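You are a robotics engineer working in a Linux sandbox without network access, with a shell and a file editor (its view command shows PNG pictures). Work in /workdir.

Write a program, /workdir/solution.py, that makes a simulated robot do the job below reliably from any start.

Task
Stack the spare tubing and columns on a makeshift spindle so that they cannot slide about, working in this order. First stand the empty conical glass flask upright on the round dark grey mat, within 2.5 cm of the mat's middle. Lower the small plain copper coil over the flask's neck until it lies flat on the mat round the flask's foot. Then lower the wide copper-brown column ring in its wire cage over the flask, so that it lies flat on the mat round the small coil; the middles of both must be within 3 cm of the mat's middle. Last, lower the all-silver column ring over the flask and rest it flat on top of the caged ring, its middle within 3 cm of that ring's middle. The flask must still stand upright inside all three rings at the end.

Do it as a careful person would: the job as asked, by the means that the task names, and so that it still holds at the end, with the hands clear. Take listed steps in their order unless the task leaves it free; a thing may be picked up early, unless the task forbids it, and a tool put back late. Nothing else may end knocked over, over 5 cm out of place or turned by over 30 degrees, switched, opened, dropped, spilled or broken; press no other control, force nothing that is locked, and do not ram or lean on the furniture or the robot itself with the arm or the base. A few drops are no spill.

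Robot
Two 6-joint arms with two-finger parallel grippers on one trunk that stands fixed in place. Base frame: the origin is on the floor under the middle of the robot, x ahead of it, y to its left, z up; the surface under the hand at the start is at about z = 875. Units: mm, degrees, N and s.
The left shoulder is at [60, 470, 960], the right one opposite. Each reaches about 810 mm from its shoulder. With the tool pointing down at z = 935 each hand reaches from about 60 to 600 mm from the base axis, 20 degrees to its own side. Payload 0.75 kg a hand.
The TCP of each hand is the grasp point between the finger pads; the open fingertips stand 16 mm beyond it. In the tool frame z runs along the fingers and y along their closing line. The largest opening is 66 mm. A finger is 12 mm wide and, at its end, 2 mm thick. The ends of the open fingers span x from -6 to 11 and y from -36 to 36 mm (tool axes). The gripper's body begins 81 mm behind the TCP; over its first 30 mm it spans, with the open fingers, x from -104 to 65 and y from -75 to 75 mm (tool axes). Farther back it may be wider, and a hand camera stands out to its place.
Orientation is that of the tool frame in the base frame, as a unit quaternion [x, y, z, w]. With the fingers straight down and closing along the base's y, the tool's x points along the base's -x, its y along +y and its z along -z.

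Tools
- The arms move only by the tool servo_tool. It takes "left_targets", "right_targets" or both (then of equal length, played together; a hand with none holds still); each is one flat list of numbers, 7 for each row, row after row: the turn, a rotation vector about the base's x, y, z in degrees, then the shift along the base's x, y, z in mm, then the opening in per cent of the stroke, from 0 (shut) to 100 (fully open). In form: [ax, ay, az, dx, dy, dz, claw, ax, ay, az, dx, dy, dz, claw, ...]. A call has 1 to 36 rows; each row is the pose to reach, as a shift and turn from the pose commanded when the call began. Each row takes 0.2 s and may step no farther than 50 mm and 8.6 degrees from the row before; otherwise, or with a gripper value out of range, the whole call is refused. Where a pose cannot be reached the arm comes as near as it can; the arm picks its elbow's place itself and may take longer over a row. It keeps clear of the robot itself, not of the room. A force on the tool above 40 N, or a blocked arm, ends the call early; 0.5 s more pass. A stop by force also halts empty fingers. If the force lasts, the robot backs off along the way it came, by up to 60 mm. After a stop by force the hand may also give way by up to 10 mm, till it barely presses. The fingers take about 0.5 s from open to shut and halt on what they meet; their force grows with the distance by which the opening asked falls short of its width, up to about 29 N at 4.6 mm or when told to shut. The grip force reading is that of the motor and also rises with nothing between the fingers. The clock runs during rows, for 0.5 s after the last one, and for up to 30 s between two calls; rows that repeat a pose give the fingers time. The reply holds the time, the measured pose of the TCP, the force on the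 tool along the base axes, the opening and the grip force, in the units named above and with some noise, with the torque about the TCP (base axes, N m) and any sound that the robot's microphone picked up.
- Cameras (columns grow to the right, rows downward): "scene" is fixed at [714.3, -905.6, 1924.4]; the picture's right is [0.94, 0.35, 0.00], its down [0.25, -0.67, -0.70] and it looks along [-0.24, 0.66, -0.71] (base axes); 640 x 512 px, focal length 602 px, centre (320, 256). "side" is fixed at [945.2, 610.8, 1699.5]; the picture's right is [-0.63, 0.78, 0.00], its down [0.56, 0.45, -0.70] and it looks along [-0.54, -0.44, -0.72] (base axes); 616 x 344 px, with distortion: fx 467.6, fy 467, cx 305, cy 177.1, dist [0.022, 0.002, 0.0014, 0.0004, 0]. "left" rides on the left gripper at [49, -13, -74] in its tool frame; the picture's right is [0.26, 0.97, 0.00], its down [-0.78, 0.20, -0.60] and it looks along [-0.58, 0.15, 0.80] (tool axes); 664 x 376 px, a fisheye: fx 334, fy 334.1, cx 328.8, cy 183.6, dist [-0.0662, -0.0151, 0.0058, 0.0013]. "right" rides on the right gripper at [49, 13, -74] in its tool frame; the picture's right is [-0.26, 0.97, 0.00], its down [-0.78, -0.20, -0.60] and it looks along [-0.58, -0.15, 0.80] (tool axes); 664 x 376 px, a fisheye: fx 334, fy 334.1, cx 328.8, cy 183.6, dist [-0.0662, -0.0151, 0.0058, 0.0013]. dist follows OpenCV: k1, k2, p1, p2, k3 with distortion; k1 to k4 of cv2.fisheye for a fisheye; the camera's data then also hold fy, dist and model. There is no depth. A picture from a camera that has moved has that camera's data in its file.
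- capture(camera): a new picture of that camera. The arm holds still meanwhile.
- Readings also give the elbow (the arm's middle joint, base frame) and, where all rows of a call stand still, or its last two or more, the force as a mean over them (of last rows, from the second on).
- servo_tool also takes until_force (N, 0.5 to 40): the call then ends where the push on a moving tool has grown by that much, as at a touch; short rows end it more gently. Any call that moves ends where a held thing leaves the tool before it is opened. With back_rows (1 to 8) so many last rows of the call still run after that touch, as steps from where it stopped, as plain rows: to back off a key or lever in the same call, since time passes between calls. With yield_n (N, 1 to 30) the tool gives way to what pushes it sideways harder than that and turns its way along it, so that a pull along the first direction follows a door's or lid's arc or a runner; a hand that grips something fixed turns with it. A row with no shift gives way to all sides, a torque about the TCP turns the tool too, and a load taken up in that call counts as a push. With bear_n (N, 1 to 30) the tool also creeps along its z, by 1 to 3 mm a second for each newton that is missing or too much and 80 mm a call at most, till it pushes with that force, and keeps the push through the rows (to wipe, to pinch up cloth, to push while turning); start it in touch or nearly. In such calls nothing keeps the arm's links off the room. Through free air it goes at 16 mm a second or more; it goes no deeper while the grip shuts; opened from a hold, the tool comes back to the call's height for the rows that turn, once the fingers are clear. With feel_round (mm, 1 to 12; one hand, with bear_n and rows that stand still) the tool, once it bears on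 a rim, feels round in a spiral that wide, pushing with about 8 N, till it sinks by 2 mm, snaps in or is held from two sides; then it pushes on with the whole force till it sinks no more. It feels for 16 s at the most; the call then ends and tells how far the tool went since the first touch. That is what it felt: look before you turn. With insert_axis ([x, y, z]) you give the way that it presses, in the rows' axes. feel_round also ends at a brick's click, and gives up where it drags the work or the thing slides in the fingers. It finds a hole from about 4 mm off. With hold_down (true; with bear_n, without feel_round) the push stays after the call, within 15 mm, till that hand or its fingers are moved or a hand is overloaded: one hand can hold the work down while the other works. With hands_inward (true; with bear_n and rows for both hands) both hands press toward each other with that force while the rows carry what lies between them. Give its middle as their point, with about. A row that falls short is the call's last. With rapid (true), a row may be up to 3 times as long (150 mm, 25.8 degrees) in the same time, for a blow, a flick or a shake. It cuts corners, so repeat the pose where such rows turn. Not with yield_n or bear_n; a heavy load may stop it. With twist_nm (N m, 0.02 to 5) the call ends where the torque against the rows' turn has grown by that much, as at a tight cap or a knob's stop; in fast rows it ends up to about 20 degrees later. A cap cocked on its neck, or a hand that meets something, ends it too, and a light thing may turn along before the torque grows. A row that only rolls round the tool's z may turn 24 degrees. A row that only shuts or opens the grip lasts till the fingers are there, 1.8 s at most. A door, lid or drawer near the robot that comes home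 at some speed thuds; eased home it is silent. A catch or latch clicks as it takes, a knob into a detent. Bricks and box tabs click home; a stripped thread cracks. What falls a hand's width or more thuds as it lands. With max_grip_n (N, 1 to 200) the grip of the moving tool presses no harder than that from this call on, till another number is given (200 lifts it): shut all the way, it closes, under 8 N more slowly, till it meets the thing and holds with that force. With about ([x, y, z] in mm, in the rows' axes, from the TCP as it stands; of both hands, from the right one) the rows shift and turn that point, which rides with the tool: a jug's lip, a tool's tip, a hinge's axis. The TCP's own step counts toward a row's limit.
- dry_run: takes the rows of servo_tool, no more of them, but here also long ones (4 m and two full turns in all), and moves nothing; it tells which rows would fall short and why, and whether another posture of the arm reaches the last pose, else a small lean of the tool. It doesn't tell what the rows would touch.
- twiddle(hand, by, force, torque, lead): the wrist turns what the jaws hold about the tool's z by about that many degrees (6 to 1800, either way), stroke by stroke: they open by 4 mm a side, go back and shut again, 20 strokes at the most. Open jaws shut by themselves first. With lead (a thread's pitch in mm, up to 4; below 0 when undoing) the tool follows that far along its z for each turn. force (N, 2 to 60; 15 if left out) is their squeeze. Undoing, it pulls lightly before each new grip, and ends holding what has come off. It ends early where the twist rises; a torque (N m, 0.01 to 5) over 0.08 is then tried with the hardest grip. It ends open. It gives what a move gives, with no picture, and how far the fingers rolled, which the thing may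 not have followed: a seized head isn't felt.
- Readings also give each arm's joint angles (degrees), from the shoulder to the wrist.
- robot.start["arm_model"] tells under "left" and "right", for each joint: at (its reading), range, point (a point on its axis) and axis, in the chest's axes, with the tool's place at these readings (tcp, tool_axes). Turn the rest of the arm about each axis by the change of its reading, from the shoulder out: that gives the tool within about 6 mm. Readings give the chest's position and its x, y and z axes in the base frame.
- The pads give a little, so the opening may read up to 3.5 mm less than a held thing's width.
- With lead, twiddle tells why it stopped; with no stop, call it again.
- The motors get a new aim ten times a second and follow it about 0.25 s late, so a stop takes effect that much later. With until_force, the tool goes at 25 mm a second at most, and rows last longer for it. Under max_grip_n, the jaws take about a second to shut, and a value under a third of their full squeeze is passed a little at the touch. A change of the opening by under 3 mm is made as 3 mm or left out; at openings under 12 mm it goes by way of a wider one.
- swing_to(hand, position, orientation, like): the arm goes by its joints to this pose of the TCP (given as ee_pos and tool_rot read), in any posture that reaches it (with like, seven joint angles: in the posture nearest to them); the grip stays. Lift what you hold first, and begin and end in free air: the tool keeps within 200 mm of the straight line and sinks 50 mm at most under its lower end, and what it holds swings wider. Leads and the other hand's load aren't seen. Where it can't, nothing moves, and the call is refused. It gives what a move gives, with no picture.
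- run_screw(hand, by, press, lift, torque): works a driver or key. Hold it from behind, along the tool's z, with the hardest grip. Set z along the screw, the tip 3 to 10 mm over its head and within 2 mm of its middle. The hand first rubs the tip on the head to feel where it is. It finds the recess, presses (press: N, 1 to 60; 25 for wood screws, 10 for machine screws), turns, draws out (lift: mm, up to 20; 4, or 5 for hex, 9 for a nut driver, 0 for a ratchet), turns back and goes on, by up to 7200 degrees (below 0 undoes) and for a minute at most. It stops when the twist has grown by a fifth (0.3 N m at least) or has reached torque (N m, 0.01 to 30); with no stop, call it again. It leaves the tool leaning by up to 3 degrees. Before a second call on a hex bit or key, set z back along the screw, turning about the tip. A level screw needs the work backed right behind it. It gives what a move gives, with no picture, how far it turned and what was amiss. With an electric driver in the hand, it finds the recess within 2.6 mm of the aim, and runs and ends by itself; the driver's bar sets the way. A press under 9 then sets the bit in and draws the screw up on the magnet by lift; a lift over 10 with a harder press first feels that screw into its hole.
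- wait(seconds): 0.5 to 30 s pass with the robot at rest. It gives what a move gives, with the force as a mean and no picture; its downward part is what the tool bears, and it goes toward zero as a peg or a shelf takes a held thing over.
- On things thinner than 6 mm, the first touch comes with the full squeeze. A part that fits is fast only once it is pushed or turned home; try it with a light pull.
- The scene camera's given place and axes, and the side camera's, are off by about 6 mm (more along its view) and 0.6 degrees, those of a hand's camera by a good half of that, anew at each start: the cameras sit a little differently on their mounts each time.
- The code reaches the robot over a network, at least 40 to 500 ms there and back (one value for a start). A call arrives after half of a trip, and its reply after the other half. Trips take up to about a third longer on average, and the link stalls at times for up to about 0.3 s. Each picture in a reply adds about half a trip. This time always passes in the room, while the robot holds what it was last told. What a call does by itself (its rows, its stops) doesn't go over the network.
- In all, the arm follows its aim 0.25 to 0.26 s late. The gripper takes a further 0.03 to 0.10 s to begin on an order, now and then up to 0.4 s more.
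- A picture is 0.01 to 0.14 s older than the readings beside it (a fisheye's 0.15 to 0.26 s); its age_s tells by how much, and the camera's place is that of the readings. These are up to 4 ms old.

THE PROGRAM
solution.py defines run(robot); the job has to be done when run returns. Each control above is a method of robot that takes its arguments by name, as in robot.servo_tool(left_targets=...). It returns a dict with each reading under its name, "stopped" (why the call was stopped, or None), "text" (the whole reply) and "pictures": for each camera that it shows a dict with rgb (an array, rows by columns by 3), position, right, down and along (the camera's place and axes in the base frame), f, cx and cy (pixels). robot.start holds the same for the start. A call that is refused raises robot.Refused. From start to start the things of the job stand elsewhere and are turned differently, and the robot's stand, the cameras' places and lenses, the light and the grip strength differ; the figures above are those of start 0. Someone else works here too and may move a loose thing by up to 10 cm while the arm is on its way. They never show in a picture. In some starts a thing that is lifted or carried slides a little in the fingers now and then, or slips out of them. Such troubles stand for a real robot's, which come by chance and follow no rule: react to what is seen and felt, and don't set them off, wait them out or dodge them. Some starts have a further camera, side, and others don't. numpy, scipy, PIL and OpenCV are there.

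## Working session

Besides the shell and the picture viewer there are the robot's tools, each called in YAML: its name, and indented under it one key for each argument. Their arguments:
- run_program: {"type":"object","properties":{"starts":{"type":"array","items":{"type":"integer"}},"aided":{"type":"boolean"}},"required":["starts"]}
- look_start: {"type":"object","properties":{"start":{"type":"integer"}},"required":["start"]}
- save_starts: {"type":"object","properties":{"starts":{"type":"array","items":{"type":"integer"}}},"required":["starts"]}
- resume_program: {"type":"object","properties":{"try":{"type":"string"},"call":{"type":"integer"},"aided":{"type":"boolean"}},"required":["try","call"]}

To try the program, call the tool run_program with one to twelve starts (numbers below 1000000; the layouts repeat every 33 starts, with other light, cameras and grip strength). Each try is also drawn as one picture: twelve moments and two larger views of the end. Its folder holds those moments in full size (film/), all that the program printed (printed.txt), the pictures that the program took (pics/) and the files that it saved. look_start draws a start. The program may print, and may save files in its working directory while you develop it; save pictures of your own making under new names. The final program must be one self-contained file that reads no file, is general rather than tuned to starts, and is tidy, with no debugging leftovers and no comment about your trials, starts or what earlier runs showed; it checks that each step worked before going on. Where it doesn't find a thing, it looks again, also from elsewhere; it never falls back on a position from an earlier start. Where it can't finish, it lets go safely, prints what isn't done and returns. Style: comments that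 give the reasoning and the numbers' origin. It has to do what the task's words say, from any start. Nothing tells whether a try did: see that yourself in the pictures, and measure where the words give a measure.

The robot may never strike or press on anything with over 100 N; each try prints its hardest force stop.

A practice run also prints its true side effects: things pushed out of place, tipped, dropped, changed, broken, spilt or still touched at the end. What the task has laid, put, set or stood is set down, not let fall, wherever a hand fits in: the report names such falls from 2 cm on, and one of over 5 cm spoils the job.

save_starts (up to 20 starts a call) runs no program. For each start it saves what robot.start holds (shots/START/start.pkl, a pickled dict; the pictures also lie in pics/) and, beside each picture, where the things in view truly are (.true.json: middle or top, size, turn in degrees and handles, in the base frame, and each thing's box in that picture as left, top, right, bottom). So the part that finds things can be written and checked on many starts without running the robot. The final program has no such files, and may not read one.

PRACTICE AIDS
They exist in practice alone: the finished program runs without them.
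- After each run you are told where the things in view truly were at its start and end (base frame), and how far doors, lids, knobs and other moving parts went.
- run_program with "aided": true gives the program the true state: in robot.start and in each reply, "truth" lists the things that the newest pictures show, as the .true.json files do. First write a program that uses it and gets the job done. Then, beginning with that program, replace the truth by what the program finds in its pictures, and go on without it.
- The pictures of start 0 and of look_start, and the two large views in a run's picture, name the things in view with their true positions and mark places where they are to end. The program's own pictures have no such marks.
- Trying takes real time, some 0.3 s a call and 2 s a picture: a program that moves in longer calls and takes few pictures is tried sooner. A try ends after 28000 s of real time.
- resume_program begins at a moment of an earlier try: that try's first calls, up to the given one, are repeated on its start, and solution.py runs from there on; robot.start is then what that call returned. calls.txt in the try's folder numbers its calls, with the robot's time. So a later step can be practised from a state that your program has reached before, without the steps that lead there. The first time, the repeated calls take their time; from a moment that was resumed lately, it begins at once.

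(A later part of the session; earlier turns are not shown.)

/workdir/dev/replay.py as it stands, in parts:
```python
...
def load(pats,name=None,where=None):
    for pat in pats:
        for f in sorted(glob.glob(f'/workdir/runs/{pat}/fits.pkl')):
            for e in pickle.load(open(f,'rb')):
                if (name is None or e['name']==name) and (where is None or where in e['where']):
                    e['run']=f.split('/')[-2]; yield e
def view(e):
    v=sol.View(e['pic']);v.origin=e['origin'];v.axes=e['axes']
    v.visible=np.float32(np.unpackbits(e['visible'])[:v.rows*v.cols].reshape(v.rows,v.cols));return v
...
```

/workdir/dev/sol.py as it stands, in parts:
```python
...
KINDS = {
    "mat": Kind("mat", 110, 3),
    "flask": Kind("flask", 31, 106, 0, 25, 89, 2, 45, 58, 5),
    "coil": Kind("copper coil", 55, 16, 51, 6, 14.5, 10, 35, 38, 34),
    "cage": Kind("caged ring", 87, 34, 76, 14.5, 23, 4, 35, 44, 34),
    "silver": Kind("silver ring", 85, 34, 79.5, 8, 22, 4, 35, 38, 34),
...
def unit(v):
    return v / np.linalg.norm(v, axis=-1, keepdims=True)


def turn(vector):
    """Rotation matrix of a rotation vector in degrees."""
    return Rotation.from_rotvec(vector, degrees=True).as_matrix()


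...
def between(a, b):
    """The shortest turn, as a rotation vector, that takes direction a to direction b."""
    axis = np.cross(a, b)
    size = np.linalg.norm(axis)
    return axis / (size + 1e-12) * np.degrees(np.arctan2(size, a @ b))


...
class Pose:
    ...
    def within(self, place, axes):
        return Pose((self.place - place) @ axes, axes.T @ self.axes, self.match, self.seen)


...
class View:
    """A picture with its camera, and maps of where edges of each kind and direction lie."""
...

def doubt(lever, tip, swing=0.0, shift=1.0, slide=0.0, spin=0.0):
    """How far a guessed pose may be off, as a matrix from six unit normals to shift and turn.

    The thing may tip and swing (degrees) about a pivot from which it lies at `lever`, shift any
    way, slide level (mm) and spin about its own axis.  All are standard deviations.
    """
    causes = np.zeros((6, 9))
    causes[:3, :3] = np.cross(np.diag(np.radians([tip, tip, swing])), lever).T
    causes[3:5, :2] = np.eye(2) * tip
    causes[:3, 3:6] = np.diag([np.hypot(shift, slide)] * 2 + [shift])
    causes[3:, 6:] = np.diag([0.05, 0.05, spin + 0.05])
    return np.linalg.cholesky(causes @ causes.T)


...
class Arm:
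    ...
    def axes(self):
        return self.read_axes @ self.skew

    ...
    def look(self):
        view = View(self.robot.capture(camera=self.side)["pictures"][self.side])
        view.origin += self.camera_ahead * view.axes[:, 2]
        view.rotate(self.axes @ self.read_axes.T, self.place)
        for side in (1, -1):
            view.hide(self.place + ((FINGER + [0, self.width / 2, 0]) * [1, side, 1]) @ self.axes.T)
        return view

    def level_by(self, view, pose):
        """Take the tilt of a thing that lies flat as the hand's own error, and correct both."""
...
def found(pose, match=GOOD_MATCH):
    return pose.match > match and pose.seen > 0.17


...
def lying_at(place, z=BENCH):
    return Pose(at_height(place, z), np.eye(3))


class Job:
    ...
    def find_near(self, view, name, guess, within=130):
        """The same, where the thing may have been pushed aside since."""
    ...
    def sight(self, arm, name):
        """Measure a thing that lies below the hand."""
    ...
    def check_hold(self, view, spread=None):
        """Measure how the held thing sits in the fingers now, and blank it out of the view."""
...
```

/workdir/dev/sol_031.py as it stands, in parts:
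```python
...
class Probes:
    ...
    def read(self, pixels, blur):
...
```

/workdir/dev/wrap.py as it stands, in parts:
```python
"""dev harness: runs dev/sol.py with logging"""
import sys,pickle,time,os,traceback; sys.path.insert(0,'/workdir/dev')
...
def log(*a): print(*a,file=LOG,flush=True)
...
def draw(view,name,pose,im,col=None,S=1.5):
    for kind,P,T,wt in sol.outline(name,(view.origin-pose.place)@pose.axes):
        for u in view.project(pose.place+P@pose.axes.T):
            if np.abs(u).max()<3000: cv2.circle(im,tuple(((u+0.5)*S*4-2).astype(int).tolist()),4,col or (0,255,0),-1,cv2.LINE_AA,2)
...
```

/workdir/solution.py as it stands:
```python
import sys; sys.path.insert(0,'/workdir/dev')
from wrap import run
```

run_program:
  starts: [222]
  aided: true

```text
start 222: the program ran to its end; ended at 326 s after 218 calls; force stops 0; side effects: none; picture: runs/033_start222/film.png
truly, at the start (base frame, mm): conical flask middle [463.0, 147.0, 928.0], turned -84.0 degrees; mouse mat middle [411.0, -183.0, 876.0], turned -86.0 degrees; tubing coil middle [318.0, 94.0, 883.0], turned 34.0 degrees; capillary column middle [398.0, 372.0, 892.0], turned 78.0 degrees; packed column middle [391.0, -415.0, 892.0], turned -169.0 degrees; crimp cap middle [580.0, -180.0, 958.0], turned -90.0 degrees; autosampler vial middle [568.0, -75.0, 896.0], turned -90.0 degrees; centrifuge tube middle [594.0, 158.0, 938.0], turned -90.0 degrees; centrifuge tube middle [594.0, 262.0, 938.0], turned -90.0 degrees; autosampler vial middle [568.0, -9.0, 896.0], turned -90.0 degrees; crimp cap middle [580.0, -220.0, 958.0], turned -90.0 degrees; headspace vial middle [580.0, -180.0, 918.0], turned -90.0 degrees; autosampler vial middle [568.0, 35.0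, 896.0], turned -90.0 degrees; headspace vial middle [580.0, -220.0, 918.0], turned -90.0 degrees; crimp cap middle [580.0, -260.0, 958.0], turned -90.0 degrees; vial rack middle [590.0, -20.0, 885.0], turned -90.0 degrees
truly, at the end (base frame, mm): conical flask middle [407.0, -183.0, 931.0], turned -136.0 degrees; mouse mat middle [410.0, -182.0, 876.0], turned -86.0 degrees; tubing coil middle [408.0, -186.0, 886.0], turned 34.0 degrees; capillary column middle [406.0, -184.0, 895.0], turned -40.0 degrees; packed column middle [411.0, -198.0, 929.0], turned -135.0 degrees; crimping ram middle [630.0, -460.0, 1028.0], slid to -0.0 (shut 0.0, open 45.0); marker pen middle [555.0, 560.0, 884.0], turned -86.0 degrees; vortex mixer speed dial middle [595.0, 458.0, 911.0], turned to 0.0 degrees (shut 0.0, open 240.0); crimping press lever middle [633.0, -505.0, 1242.0], turned to -0.0 degrees (shut 0.0, open 65.0); crimp cap middle [580.0, -260.0, 958.0], turned -90.0 degrees; block heater heat dial middle [564.0, 668.0, 917.0], turned to 0.0 degrees (shut 0.0, open 270.0); headspace vial middle [580.0, -260.0, 918.0], turned -90.0 degrees; centrifuge tube middle [594.0, 262.0, 938.0], turned -90.0 degrees; crimp cap middle [580.0, -220.0, 958.0], turned -90.0 degrees; vial upper drawer middle [440.0, -365.0, 734.0], slid to 0.0 (shut 0.0, open 360.0); headspace vial middle [580.0, -220.0, 918.0], turned -90.0 degrees
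truly, parts that move: crimping ram slides from 0 (shut) to 45 (open) mm: -0 at the start, -0 to -0 on the way, -0 at the end; crimping press lever turns from 0 (shut) to 65 (open) degrees: -0 at the start, -0 to -0 on the way, -0 at the end; vortex mixer speed dial turns from 0 (shut) to 240 (open) degrees: 0 at the start, 0 to 0 on the way, 0 at the end; block heater heat dial turns from 0 (shut) to 270 (open) degrees: 0 at the start, 0 to 0 on the way, 0 at the end; sample prep upper drawer slides from 0 (shut) to 360 (open) mm: 0 at the start, 0 to 0 on the way, 0 at the end; vial upper drawer slides from 0 (shut) to 360 (open) mm: 0 at the start, 0 to 0 on the way, 0 at the end; vortex mixer cup slides from 0 (shut) to 3 (open) mm: -0 at the start, -0 to -0 on the way, -0 at the end; block heater power switch turns from 0 (shut) to 20 (open) degrees: -0 at the start, -0 to -0 on the way, -0 at the end
Setback: the right arm was stopped: stopped in row 5 (right hand): the held thing left the tool; the commanded pose is now the measured one
The stack stands.
```

```bash
cd /workdir && cp dev/sol_031.py solution.py; grep 'stack/' runs/033_start222/log.txt | grep fit | tail -8 | sed 's/  */ /g' | cut -c1-170; cat > dev/aimstat.py <<'E'
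import glob,re,numpy as np,collections
o=collections.defaultdict(list)
for d in sorted(glob.glob('runs/02[2-9]_start*')+glob.glob('runs/03*_start*')):
    try:L=open(d+'/log.txt').read().split('\n')
    except: continue
    last=None
    for l in L:
        m=re.match(r'\s+fit#(\d+) (\S+) (\w+) .* m ([\d.-]+) s ([\d.]+)',l)
        if not m: continue
        if m[2].startswith('stack/find_near'): last=m[1]
        if m[2].startswith('stack/aim'):
            k=(m[3],'first' if m[1]==last else 'second');o[k].append((float(m[4]),float(m[5])))
            if float(m[4])<0.3 or float(m[5])<0.22: print(d,m[1],k,m[4],m[5])
for k,v in o.items(): print(k,len(v),np.percentile(v,[0,5,25,50,100],axis=0).round(2).T.tolist())
E
python dev/aimstat.py
```

```text
 fit#208 stack/check_hold silver [ 409.4 -171.5 937.4] d[-0. 3.2 2.4] tilt [ 1.1 -0.8] m 0.09 s 0.50 true-off [-1.6 24.5 1.4] t3
 fit#208 stack/check_hold silver [ 414.1 -185.2 938.9] d[ 4.7 -10.5 3.8] tilt [ 3.9 -3.1] m 0.19 s 0.53 true-off [ 3.1 10.8 2.9] t3
 fit#208 stack/aim/refind cage [ 408.8 -173.3 875.4] d[-1.3 -0.8 -3.7] tilt [-1. -0.] m 0.50 s 0.24 true-off [ 2.8 10.7 -2.6] t0
 fit#217 stack/inspect/first_fault/find_near/refind flask [ 409.3 -186.2 879.8] d[ -0.8 -13.7 0.6] tilt [-3.4 -1.3] m 0.42 s 1.00 true-off [ 2.3 -3.2 1.8] t0
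 fit#217 stack/inspect/first_fault/refind coil [ 406. -176.8 881.2] d[ 1.4 -2.7 2. ] tilt [1.1 1.2] m 0.42 s 0.92 true-off [-2. 9.2 3.2] t0
 fit#217 stack/inspect/first_fault/refind cage [ 403.9 -175. 880.1] d[-0.8 -0.8 0.9] tilt [ 0. -0.2] m 0.29 s 0.75 true-off [-2.1 9. 2.1] t0
 fit#217 stack/inspect/first_fault/refind silver [ 408.9 -189.3 916.7] d[ 4.2 -15.1 3.5] tilt [-0.9 2.9] m 0.26 s 0.67 true-off [-2.1 8.7 4.7] t0
 fit#217 stack/inspect/first_fault/refind mat [ 394.5 -170.3 877.4] d[-10.2 3.9 1.2] tilt [1.2 1.3] m 0.05 s 0.44 true-off [-15.5 11.7 2.9] t0
runs/028_start129 106 ('cage', 'first') 0.12 0.61
runs/028_start129 111 ('cage', 'first') 0.16 0.64
('coil', 'first') 58 [[0.37, 0.38, 0.42, 0.43, 0.51], [0.35, 0.36, 0.43, 0.54, 0.91]]
('coil', 'second') 58 [[0.41, 0.44, 0.47, 0.48, 0.51], [0.29, 0.31, 0.33, 0.35, 0.45]]
('cage', 'first') 61 [[0.12, 0.32, 0.39, 0.42, 0.52], [0.28, 0.31, 0.36, 0.4, 0.64]]
('cage', 'second') 59 [[0.38, 0.41, 0.44, 0.48, 0.53], [0.24, 0.28, 0.31, 0.32, 0.38]]
```

save_starts:
  starts: [222]

```text
shots/222: start.pkl, pics/000_scene.true.json, pics/000_right.true.json, pics/000_left.true.json, pics/000_side.true.json
```

```bash
cd /workdir && cat runs/032_start222/pics/237_right.json | head -c 700; echo; ls runs/032_start222/pics | grep -v png | grep -v 'right.json\|left.json' | head
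```

```text
{"position": [326.9, -225.1, 1049.6], "right": [-0.9296, -0.3015, -0.2122], "down": [-0.32, 0.9455, 0.0591], "along": [0.1829, 0.1229, -0.9754], "f": 334.0, "cx": 328.8, "cy": 183.6, "fy": 334.1, "dist": [-0.0662, -0.0151, 0.0058, 0.0013], "model": "fisheye", "age_s": 0.246}
000_scene.json
000_side.json
004_scene.json
005_side.json
```

```bash
cd /workdir && cat > dev/rp.py <<'E'
import sys,pickle,json,cv2,numpy as np
sys.path.insert(0,'/workdir/dev');import sol,wrap
from scipy.spatial.transform import Rotation as R
np.set_printoptions(suppress=True,precision=1)
st=pickle.load(open('shots/222/start.pkl','rb'));D='runs/032_start222/pics/'
def cam(p): return np.array(p['position'],float),R.from_matrix(np.array([p['right'],p['down'],p['along']],float).T).as_matrix()
o,A=cam(st['pictures']['right']);T=R.from_quat(st['right_tool_rot']).as_matrix();oc=T.T@(o-st['right_ee_pos']);Ac=T.T@A
class Rb:
    start=st
    def capture(s,camera): return {'pictures':{camera:s.p}}
rb=Rb();job=sol.Job(rb);arm=job.arms[1]
def at(n,w):
    p=json.load(open(D+f'{n}_right.json'));p['rgb']=cv2.imread(D+f'{n}_right.png')[:,:,::-1];rb.p=p
    o,A=cam(p);arm.read_axes=A@Ac.T;arm.place=o-arm.read_axes@oc;arm.width=w
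ims=[]
f0=sol.fit
def fit(view,name,guess,spread,*a):
    r=f0(view,name,guess,spread,*a)
    print('  ',name,r.place,'d',r.place-guess.place,'tilt',sol.between(sol.UP,r.axes[:,2])[:2],'m %.2f s %.2f'%(r.match,r.seen))
    if not hasattr(view,'im'): view.im=cv2.resize(rb.p['rgb'][:,:,::-1],None,fx=1.5,fy=1.5)
    wrap.draw(view,name,r,view.im,(0,255,0) if r.match>.22 else (0,0,255));return r
sol.fit=fit
def keep(v):
    m=cv2.resize(v.visible,v.im.shape[1::-1]);im=v.im.astype(float);im[...,0]+=90*(1-m);ims.append(np.uint8(im.clip(0,255)))
job.things={'mat':sol.lying_at([411,-183]),'flask':sol.lying_at([409,-186],878),'coil':sol.lying_at([410,-190],878),'cage':sol.lying_at([408,-189],878),'silver':sol.lying_at([391,-415])}
job.lost=set();job.pile=['flask','coil','cage']
for n in (220,222,224,228):
    print(n);at(n,38);job.sight(arm,'silver')
pose=job.things['silver'];job.held=(arm,'silver',pose.within(arm.place,arm.axes));t=arm.place
print(231);at(231,8);v=arm.look();job.check_hold(v,sol.doubt(pose.place-t,2,swing=6,shift=3));keep(v)
for n,first in ((233,1),(237,0),(240,1),(243,1),(247,0)):
    print(n);at(n,8);v=arm.look();job.check_hold(v);print('   hold',job.held[2].place)
    try:
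        if first:
            p=job.find_near(v,'flask',job.things['flask'])
            if not sol.found(p): continue
            job.things['flask']=arm.level_by(v,p)
        job.aim('silver',v)
    except sol.Setback as e: print('!!',e)
    keep(v)
cv2.imwrite('dev/tmp.png',np.vstack([im[:,:700] for im in ims[1:3]]))
E
python dev/rp.py
```

```text
220
   silver [ 402.4 -416.8  888.2] d [11.4 -1.8 13.2] tilt [-2.2 -1.3] m 0.38 s 0.56
222
   silver [ 398.4 -406.7  876.7] d [-1.6  4.4 -0.6] tilt [ 0.8 -2.5] m 0.40 s 0.55
224
   silver [ 396.  -407.5  874.4] d [1.  0.2 0.6] tilt [0.1 0. ] m 0.38 s 0.59
228
   silver [ 396.6 -406.3  873. ] d [ 0.7  1.5 -1.6] tilt [-0.5 -0.1] m 0.38 s 0.56
231
   silver [ 391.6 -403.1  881.9] d [-4.4  2.1 -2.8] tilt [-3.6  0.8] m 0.20 s 0.47
   silver [ 392.1 -401.8  887.4] d [-3.9  3.4  2.7] tilt [ 0.8 -0.5] m 0.38 s 0.48
233
   silver [ 340.1 -139.2 1034.5] d [ 0.4 -2.8 -3.2] tilt [-2.7  1.1] m 0.21 s 0.46
   silver [ 346.7 -143.4 1036.8] d [ 7.  -7.  -0.9] tilt [-2.7  5.4] m 0.18 s 0.47
   hold [-15.2 -76.5  24.1]
   flask [ 410.5 -178.4  872.5] d [ 1.5  7.6 -5.5] tilt [-1.  1.] m 0.47 s 0.82
   cage [ 414.1 -177.1  874.2] d [ 0.4 -2.2 -0.6] tilt [-0.4 -0.4] m 0.38 s 0.39
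237
   silver [ 411.2 -179.3  935.1] d [ 0.4 -0.4 -0.2] tilt [-1.3 -0.6] m 0.15 s 0.46
   silver [ 399.8 -167.2  913.1] d [-11.   11.7 -22.2] tilt [-5.7 14.6] m 0.25 s 0.40
   hold [-40.3 -72.5  34.2]
   cage [ 409.  -178.   875.1] d [-4.7 -3.1  0.3] tilt [ 0.1 -0. ] m 0.21 s 0.09
!! the caged ring is not seen round the flask
240
   silver [ 335.6 -146.1 1036.8] d [-2.1  3.   1. ] tilt [ 0.8 -0.2] m 0.06 s 0.39
   silver [ 348.6 -161.2 1058.1] d [ 10.9 -12.1  22.4] tilt [  8.5 -16.2] m 0.19 s 0.47
   hold [-42.8 -73.4  31.5]
   flask [ 418.3 -167.5  872.6] d [ 4.6  7.4 -2.2] tilt [-0.2 -1.5] m 0.58 s 0.41
   cage [ 406.5 -173.2  871.7] d [-6.5 -6.3  2.4] tilt [ 0.2 -0.3] m 0.34 s 0.34
243
   silver [ 404.9 -174.1  927. ] d [-2.8  1.3 -2.1] tilt [-0.4  1.8] m 0.06 s 0.37
   silver [ 420.5 -189.   938.5] d [ 12.7 -13.6   9.4] tilt [ 7.  -8.3] m 0.13 s 0.47
   hold [-46.2 -71.7  31.2]
   flask [ 442.3 -187.6  891.6] d [ 29.2 -20.8  22.2] tilt [ 1.1 -6. ] m 0.16 s 0.44
   flask [ 498.  -146.4  871.1] d [-2.6 -1.   1.8] tilt [0.2 0.4] m 0.13 s 0.65
   flask [532.3 -96.1 855.6] d [-13.3 -10.7 -13.8] tilt [1.6 2.8] m 0.24 s 0.40
   flask [ 506.4 -152.1  867.4] d [11.9 32.3 -2. ] tilt [6.5 6. ] m 0.21 s 0.71
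247
   silver [ 411.4 -375.3  930.3] d [-0.2  0.3 -1.2] tilt [-0.3  0.4] m 0.05 s 0.37
   silver [ 412.9 -401.9  929.7] d [  1.3 -26.3  -1.8] tilt [-7.8 -4.4] m 0.11 s 0.46
   hold [-47.1 -71.2  31.9]
   cage [ 413.1 -166.9  869.4] d [0. 0. 0.] tilt [0. 0.] m 0.00 s 0.00
!! the caged ring is not seen round the flask
```

```bash
cd /workdir && cat > dev/sl.py <<'E'
import pickle,glob,sys,numpy as np
sys.path.insert(0,'/workdir/dev');import sol
np.set_printoptions(suppress=True,precision=0,linewidth=200)
rows=[]
for d in sorted(glob.glob('runs/02[2-9]_start*')+glob.glob('runs/03*_start*')):
    try:F=pickle.load(open(d+'/fits.pkl','rb'))
    except Exception: continue
    for i,(a,b) in enumerate(zip(F,F[1:])):
        if a['where'].endswith('check_hold') and b['where']==a['where'] and a['id']==b['id'] and a['name']!='flask' and b['res'][2]>max(0.22,a['res'][2]+0.05):
            gp,gA=b['guess'];p,A,m,s=b['res'];o=b['origin'];z=gA[:,2]
            r=b['axes'][:,0]; # picture right ~ tool y
            side=b['pic']; n=b['name']
            rad=gp-o;rad-=z*(rad@z)
            ty=r-z*(r@z);ty/=np.linalg.norm(ty);sg=np.sign(rad@ty)
            ty=sol.turn(z*15*0)@ty*sg
            # lever direction from spread
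            C=b['spread']@b['spread'].T;lever=np.array([-C[2,4],C[2,3],0]);lever/=np.linalg.norm(lever)
            t=np.cross(z,lever);rot=sol.between(z,A[:,2]);W=sol.KINDS[n].wall
            pin=gp-W*lever+sol.KINDS[n].grip_height*z;loc=(pin-p)@A
            off=np.hypot(*loc[:2])-W
            print(d[5:],a['id'],a['where'].replace('/check_hold',''),n,'m %.2f->%.2f'%(a['res'][2],m),'roll %.0f droop %.0f'%(rot@lever,rot@t),'wall off %.0f'%off,'slid down %.0f'%(loc[2]-sol.KINDS[n].grip_height),'tang %.0f'%((p-gp)@t))
E
python dev/sl.py
```

```text
022_start61 92 stack cage m 0.12->0.24 roll 7 droop -1 wall off 0 slid down -2 tang 5
022_start62 144 fetch/pick silver m 0.22->0.35 roll -0 droop -1 wall off -3 slid down 1 tang -2
022_start69 68 stack cage m 0.29->0.36 roll 6 droop 1 wall off 1 slid down 3 tang 5
023_start47 60 stack coil m 0.30->0.43 roll 0 droop 3 wall off -2 slid down 3 tang -1
023_start50 102 fetch/pick silver m 0.20->0.33 roll -0 droop -1 wall off -3 slid down -1 tang 3
027_start113 98 stack cage m 0.12->0.43 roll 7 droop 1 wall off 2 slid down 0 tang 8
027_start114 166 stack cage m 0.30->0.45 roll -8 droop -1 wall off 1 slid down 8 tang -8
027_start116 76 stack cage m 0.28->0.37 roll 5 droop 2 wall off -0 slid down 6 tang 2
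027_start122 101 stack silver m 0.13->0.28 roll 2 droop -2 wall off 3 slid down 5 tang -5
027_start123 170 fetch/pick silver m 0.23->0.39 roll -0 droop -1 wall off -1 slid down -1 tang 2
028_start129 106 stack silver m 0.24->0.30 roll 3 droop -0 wall off 3 slid down 10 tang -4
028_start129 114 put_aside/put_on_bench silver m 0.15->0.25 roll -4 droop 7 wall off 7 slid down -16 tang 3
028_start129 132 put_aside/put_on_bench silver m 0.17->0.23 roll -6 droop -6 wall off -13 slid down 6 tang 3
029_start137 172 fetch/pick silver m 0.21->0.35 roll 0 droop -0 wall off -2 slid down -0 tang -1
030_start129 157 stack silver m 0.26->0.35 roll 0 droop -3 wall off 5 slid down 12 tang -6
030_start143 164 fetch/pick silver m 0.22->0.35 roll -0 droop -0 wall off -3 slid down -1 tang -1
030_start63 133 stack silver m 0.15->0.35 roll 0 droop 5 wall off 2 slid down 4 tang -7
030_start96 134 stack silver m 0.17->0.29 roll 3 droop -3 wall off 2 slid down 5 tang -3
030_start96 137 stack silver m 0.12->0.24 roll -1 droop 10 wall off 11 slid down -17 tang 1
030_start96 142 stack silver m 0.18->0.27 roll -1 droop -9 wall off -13 slid down 9 tang 0
033_start222 202 fetch/pick silver m 0.21->0.35 roll 0 droop -1 wall off -4 slid down -1 tang 0
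033_start222 204 stack silver m 0.19->0.24 roll -3 droop 2 wall off 5 slid down 1 tang 7
```

```bash
cd /workdir && python - <<'E'
p='dev/sol.py';s=open(p).read()
old=s[s.index('def doubt('):s.index('def fit(')]
new='''def doubt(lever, tip, swing=0.0, shift=1.0, slide=0.0, spin=0.0, sink=0.0, roll=np.zeros(3)):
    """How far a guessed pose may be off, as a matrix from six unit normals to shift and turn.

    The thing may tip, swing and roll (degrees; roll is a rotation vector) about a pivot from which
    it lies at `lever`, shift any way, slide level, sink (mm) and spin about its own axis.  All are
    standard deviations.
    """
    turns = np.vstack([np.diag([tip, tip, swing]), roll])
    causes = np.zeros((6, 10))
    causes[:3, :4] = np.cross(np.radians(turns), lever).T
    causes[3:5, :4] = turns.T[:2]
    causes[:3, 4:7] = np.diag(np.hypot(shift, [slide, slide, sink]))
    causes[3:, 7:] = np.diag([0.05, 0.05, spin + 0.05])
    return np.linalg.cholesky(causes @ causes.T)


'''
s=s.replace(old,new);open(p,'w').write(s)
E
cat > dev/sl2.py <<'E'
import pickle,glob,sys,numpy as np
sys.path.insert(0,'/workdir/dev');import sol
np.set_printoptions(suppress=True,precision=0,linewidth=200)
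from scipy.spatial.transform import Rotation as R
C=[]
for d in sorted(glob.glob('runs/02[2-9]_start*')+glob.glob('runs/03*_start*')):
    try:F=pickle.load(open(d+'/fits.pkl','rb'))
    except Exception: continue
    for i,(a,b) in enumerate(zip(F,F[1:])):
        if a['where'].endswith('check_hold') and b['where']==a['where'] and a['id']==b['id'] and a['name']!='flask': C.append((d,a,b))
pickle.dump(C,open('dev/slides.pkl','wb'));print(len(C))
E
python dev/sl2.py
cat > dev/sl3.py <<'E'
import pickle,sys,numpy as np
sys.path.insert(0,'/workdir/dev');import sol
np.set_printoptions(suppress=True,precision=0,linewidth=200)
for d,a,b in pickle.load(open('dev/slides.pkl','rb')):
    v=sol.View(b['pic']);v.origin,v.axes=b['origin'],b['axes'];v.visible=np.float32(np.unpackbits(b['visible']).reshape(v.rows,v.cols))
    n=b['name'];g=sol.Pose(*b['guess']);z=g.axes[:,2]
    sg=1 if (v.axes[:,0]@(g.place-v.origin))>0 else -1
    Ac=np.array([[0.26*sg,0.97,0],[-0.78,0.2*sg,-0.6],[-0.58,0.15*sg,0.8]]).T;T=v.axes@np.linalg.inv(Ac);y=sol.unit(T[:,1]);tcp=v.origin-T@[49,-13*sg,-74]
    lever=g.place-tcp
    new=sol.fit(v,n,g,sol.doubt(lever,2,swing=4,shift=2.5,sink=6,roll=6*y),4000)
    def ds(p,A,m):
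        loc=(tcp+4*T[:,2]-p)@A
        return 'm %.2f dr %3.0f off %3.0f h %2.0f'%(m,sg*np.degrees(A[:,2]@y),np.hypot(*loc[:2])-sol.KINDS[n].wall,loc[2])
    if max(b['res'][2],new.match)>a['res'][2]+0.03:
        print(d[5:].replace('start',''),a['id'],n[:3],'|',ds(*a['res'][:3]),'| old',ds(*b['res'][:3]),'| new',ds(new.place,new.axes,new.match),'| %.0f'%np.linalg.norm(new.place-b['res'][0]))
E
python dev/sl3.py
```

```text
83
022_61 92 cag | m 0.12 dr  -2 off   0 h 23 | old m 0.24 dr  -2 off  -0 h 22 | new m 0.24 dr  -2 off  -0 h 22 | 0
022_62 144 sil | m 0.22 dr   2 off  -3 h 21 | old m 0.35 dr  -0 off  -3 h 26 | new m 0.22 dr   1 off  -3 h 21 | 2
022_65 102 sil | m 0.29 dr  -1 off  -3 h 12 | old m 0.32 dr  -2 off   1 h 17 | new m 0.33 dr  -2 off   1 h 17 | 0
022_69 68 cag | m 0.29 dr   1 off  -4 h 11 | old m 0.36 dr   0 off  -4 h 13 | new m 0.36 dr   0 off  -4 h 13 | 0
023_47 60 coi | m 0.30 dr  -3 off   0 h 10 | old m 0.43 dr   1 off  -1 h 14 | new m 0.43 dr   1 off  -1 h 14 | 0
023_50 53 coi | m 0.39 dr   4 off  -2 h 18 | old m 0.42 dr   2 off   2 h 24 | new m 0.42 dr   2 off   2 h 24 | 0
023_50 102 sil | m 0.20 dr  -0 off  -3 h 24 | old m 0.33 dr  -1 off  -3 h 18 | new m 0.33 dr  -1 off  -3 h 19 | 0
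027_113 98 cag | m 0.12 dr  -0 off  -1 h 16 | old m 0.43 dr  -0 off  -1 h 17 | new m 0.43 dr  -0 off  -1 h 17 | 0
027_114 166 cag | m 0.30 dr   0 off  -5 h 17 | old m 0.45 dr  -1 off  -4 h 22 | new m 0.45 dr  -1 off  -4 h 22 | 0
027_116 76 cag | m 0.28 dr   1 off  -4 h 24 | old m 0.37 dr   0 off  -4 h 27 | new m 0.36 dr   0 off  -4 h 27 | 0
027_122 101 sil | m 0.13 dr   2 off  -4 h  9 | old m 0.28 dr  -2 off  -1 h 15 | new m 0.27 dr  -1 off  -3 h 11 | 5
027_123 170 sil | m 0.23 dr  -0 off   0 h 23 | old m 0.39 dr  -1 off   0 h 19 | new m 0.23 dr  -1 off   0 h 24 | 6
027_123 172 sil | m 0.18 dr   1 off   1 h 20 | old m 0.21 dr   0 off   4 h 23 | new m 0.21 dr   0 off   4 h 23 | 0
028_129 106 sil | m 0.24 dr  -1 off  -2 h 25 | old m 0.30 dr  -2 off   2 h 36 | new m 0.30 dr  -2 off  -0 h 35 | 3
028_129 114 sil | m 0.15 dr  -1 off   3 h 35 | old m 0.25 dr   6 off  10 h 20 | new m 0.28 dr   2 off  -1 h 25 | 10
028_129 120 sil | m 0.17 dr   5 off  11 h 20 | old m 0.22 dr   1 off  -1 h 28 | new m 0.22 dr   0 off  -0 h 31 | 2
028_129 132 sil | m 0.17 dr   3 off  12 h 19 | old m 0.23 dr  -1 off  -1 h 27 | new m 0.23 dr   0 off   3 h 25 | 6
028_130 54 coi | m 0.44 dr  -2 off   2 h 16 | old m 0.48 dr  -0 off   0 h 12 | new m 0.48 dr  -0 off   0 h 12 | 0
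028_131 115 sil | m 0.26 dr  -1 off  -2 h 11 | old m 0.31 dr  -3 off   2 h 18 | new m 0.31 dr  -3 off   2 h 18 | 0
028_132 112 sil | m 0.34 dr  -0 off   2 h 15 | old m 0.37 dr   1 off   5 h 14 | new m 0.27 dr   1 off  -1 h 11 | 10
029_137 172 sil | m 0.21 dr   1 off  -3 h 20 | old m 0.35 dr  -1 off  -3 h 17 | new m 0.35 dr  -1 off  -3 h 17 | 0
029_140 108 sil | m 0.36 dr   2 off  -2 h  9 | old m 0.41 dr   1 off  -1 h 11 | new m 0.41 dr   1 off  -1 h 11 | 0
029_63 107 sil | m 0.22 dr   3 off   1 h 31 | old m 0.27 dr   3 off   6 h 35 | new m 0.27 dr   2 off   6 h 35 | 0
030_129 157 sil | m 0.26 dr   1 off  -1 h 22 | old m 0.35 dr  -1 off   3 h 32 | new m 0.34 dr  -1 off  -1 h 29 | 7
030_143 62 coi | m 0.35 dr   2 off  -7 h 14 | old m 0.39 dr  -1 off  -7 h 21 | new m 0.39 dr  -1 off  -7 h 20 | 1
030_143 164 sil | m 0.22 dr   2 off  -4 h 19 | old m 0.35 dr  -0 off  -4 h 16 | new m 0.22 dr   2 off  -4 h 19 | 5
030_63 133 sil | m 0.15 dr  -4 off   1 h 36 | old m 0.35 dr  -1 off   3 h 40 | new m 0.36 dr  -1 off   3 h 41 | 0
030_96 134 sil | m 0.17 dr   1 off  -4 h 22 | old m 0.29 dr  -2 off  -2 h 28 | new m 0.19 dr   2 off  -5 h 19 | 7
030_96 137 sil | m 0.12 dr   0 off  -2 h 28 | old m 0.24 dr   8 off   9 h 11 | new m 0.19 dr   3 off  -2 h 20 | 10
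030_96 142 sil | m 0.18 dr   8 off   9 h 11 | old m 0.27 dr  -1 off  -2 h 26 | new m 0.19 dr   6 off  21 h 18 | 28
033_222 202 sil | m 0.21 dr   0 off  -4 h 21 | old m 0.35 dr  -1 off  -4 h 17 | new m 0.22 dr  -0 off  -4 h 22 | 6
033_222 204 sil | m 0.19 dr   1 off  -4 h 17 | old m 0.24 dr   1 off   1 h 19 | new m 0.24 dr   1 off   1 h 19 | 0
033_222 208 sil | m 0.09 dr  -0 off   2 h 18 | old m 0.19 dr  -4 off  -3 h 21 | new m 0.17 dr   1 off  -4 h 13 | 4
```

```bash
cd /workdir && python - <<'E'
p='dev/sol.py';s=open(p).read();o=open('dev/sol_031.py').read()
s=s.replace(s[s.index('def doubt('):s.index('def fit(')],o[o.index('def doubt('):o.index('def fit(')]);open(p,'w').write(s)
E
cmp dev/sol.py dev/sol_031.py && cat > dev/sl4.py <<'E'
import pickle,glob,sys,numpy as np,collections
sys.path.insert(0,'/workdir/dev');import sol
def tool(f):
    g=f['guess'][0];A=f['axes'];best=None
    for sg in (1,-1):
        Ac=np.array([[0.26*sg,0.97,0],[-0.78,0.2*sg,-0.6],[-0.58,0.15*sg,0.8]]).T;T=A@np.linalg.inv(Ac)
        e=abs(T[:,1]@f['guess'][1][:,2])
        if best is None or e<best[0]: best=(e,T,f['origin']-T@[49,-13*sg,-74],sg)
    return best[1:]
if __name__=='__main__':
  o=collections.defaultdict(list)
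  for d in sorted(glob.glob('runs/02[2-9]_start*')+glob.glob('runs/03*_start*')):
    try:F=pickle.load(open(d+'/fits.pkl','rb'))
    except Exception: continue
    for f in F:
        if f['where'].endswith('check_hold') and f['res'][2]>0.3:
            T,tcp,sg=tool(f);p,A=f['res'][:2];n=f['name']
            o[n].append((abs((p-tcp)@T[:,1])-sol.KINDS[n].wall,sg*np.degrees(A[:,2]@T[:,1])))
  for n,v in o.items(): print(n,len(v),np.percentile(v,[0,1,10,50,90,99,100],axis=0).round(1).T.tolist())
E
python dev/sl4.py
```

```text
flask 542 [[0.0, 0.1, 0.3, 1.4, 3.4, 6.4, 6.9], [-4.5, -2.9, -1.1, 0.0, 0.7, 2.1, 4.0]]
coil 196 [[-8.7, -8.3, -6.5, -3.5, 0.5, 5.2, 5.8], [-3.5, -2.5, -1.5, -0.5, 1.1, 5.7, 6.3]]
cage 212 [[-5.4, -5.3, -4.9, -1.4, 1.8, 3.9, 4.1], [-2.4, -2.0, -0.9, -0.2, 0.4, 1.3, 2.2]]
silver 159 [[-10.8, -5.6, -4.0, -1.8, 1.7, 4.0, 4.9], [-9.8, -4.8, -2.3, -1.0, 0.4, 2.2, 2.8]]
```

```bash
cd /workdir && cat > dev/sl5.py <<'E'
import pickle,glob,sys,numpy as np
sys.path.insert(0,'/workdir/dev');import sol
from sl4 import tool
for d in sorted(glob.glob('runs/02[2-9]_start*')+glob.glob('runs/03*_start*')):
    try:F=pickle.load(open(d+'/fits.pkl','rb'))
    except Exception: continue
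    for f in F:
        if f['where'].endswith('check_hold') and f['res'][2]>0.22:
            T,tcp,sg=tool(f);p,A=f['res'][:2];n=f['name']
            off,dr=abs((p-tcp)@T[:,1])-sol.KINDS[n].wall,sg*np.degrees(A[:,2]@T[:,1])
            if abs(off)>8 or abs(dr)>5: print(d[5:],f['id'],f['where'],n,'m %.2f off %.1f dr %.1f'%(f['res'][2],off,dr),'true tilt',f['truth'][n]['tilt'],'fit tilt %.1f'%sol.Pose(p,A).tilt)
E
python dev/sl5.py
```

```text
027_start116 50 fetch/pick/check_hold coil m 0.47 off -6.4 dr 5.7 true tilt 9 fit tilt 8.4
027_start116 52 stack/check_hold coil m 0.41 off -6.8 dr 6.1 true tilt 5 fit tilt 1.6
027_start116 55 stack/check_hold coil m 0.40 off -6.7 dr 6.3 true tilt 1 fit tilt 1.0
027_start118 60 fetch/pick/check_hold coil m 0.54 off -8.4 dr -0.8 true tilt 1 fit tilt 1.9
027_start118 62 stack/check_hold coil m 0.54 off -8.2 dr -0.6 true tilt 3 fit tilt 1.9
027_start118 65 stack/check_hold coil m 0.48 off -8.7 dr -1.1 true tilt 3 fit tilt 0.2
028_start129 114 put_aside/put_on_bench/check_hold silver m 0.25 off 5.4 dr 5.9 true tilt 3 fit tilt 9.3
030_start143 62 stack/check_hold coil m 0.35 off -8.2 dr 2.2 true tilt 1 fit tilt 0.7
030_start162 52 fetch/pick/check_hold coil m 0.52 off -8.1 dr -0.5 true tilt 6 fit tilt 3.7
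030_start162 54 stack/check_hold coil m 0.52 off -8.3 dr 0.0 true tilt 5 fit tilt 0.8
030_start63 131 fetch/pick/check_hold silver m 0.40 off -10.8 dr -9.8 true tilt 6 fit tilt 3.0
030_start96 137 stack/check_hold silver m 0.24 off 6.6 dr 7.9 true tilt 3 fit tilt 10.5
```

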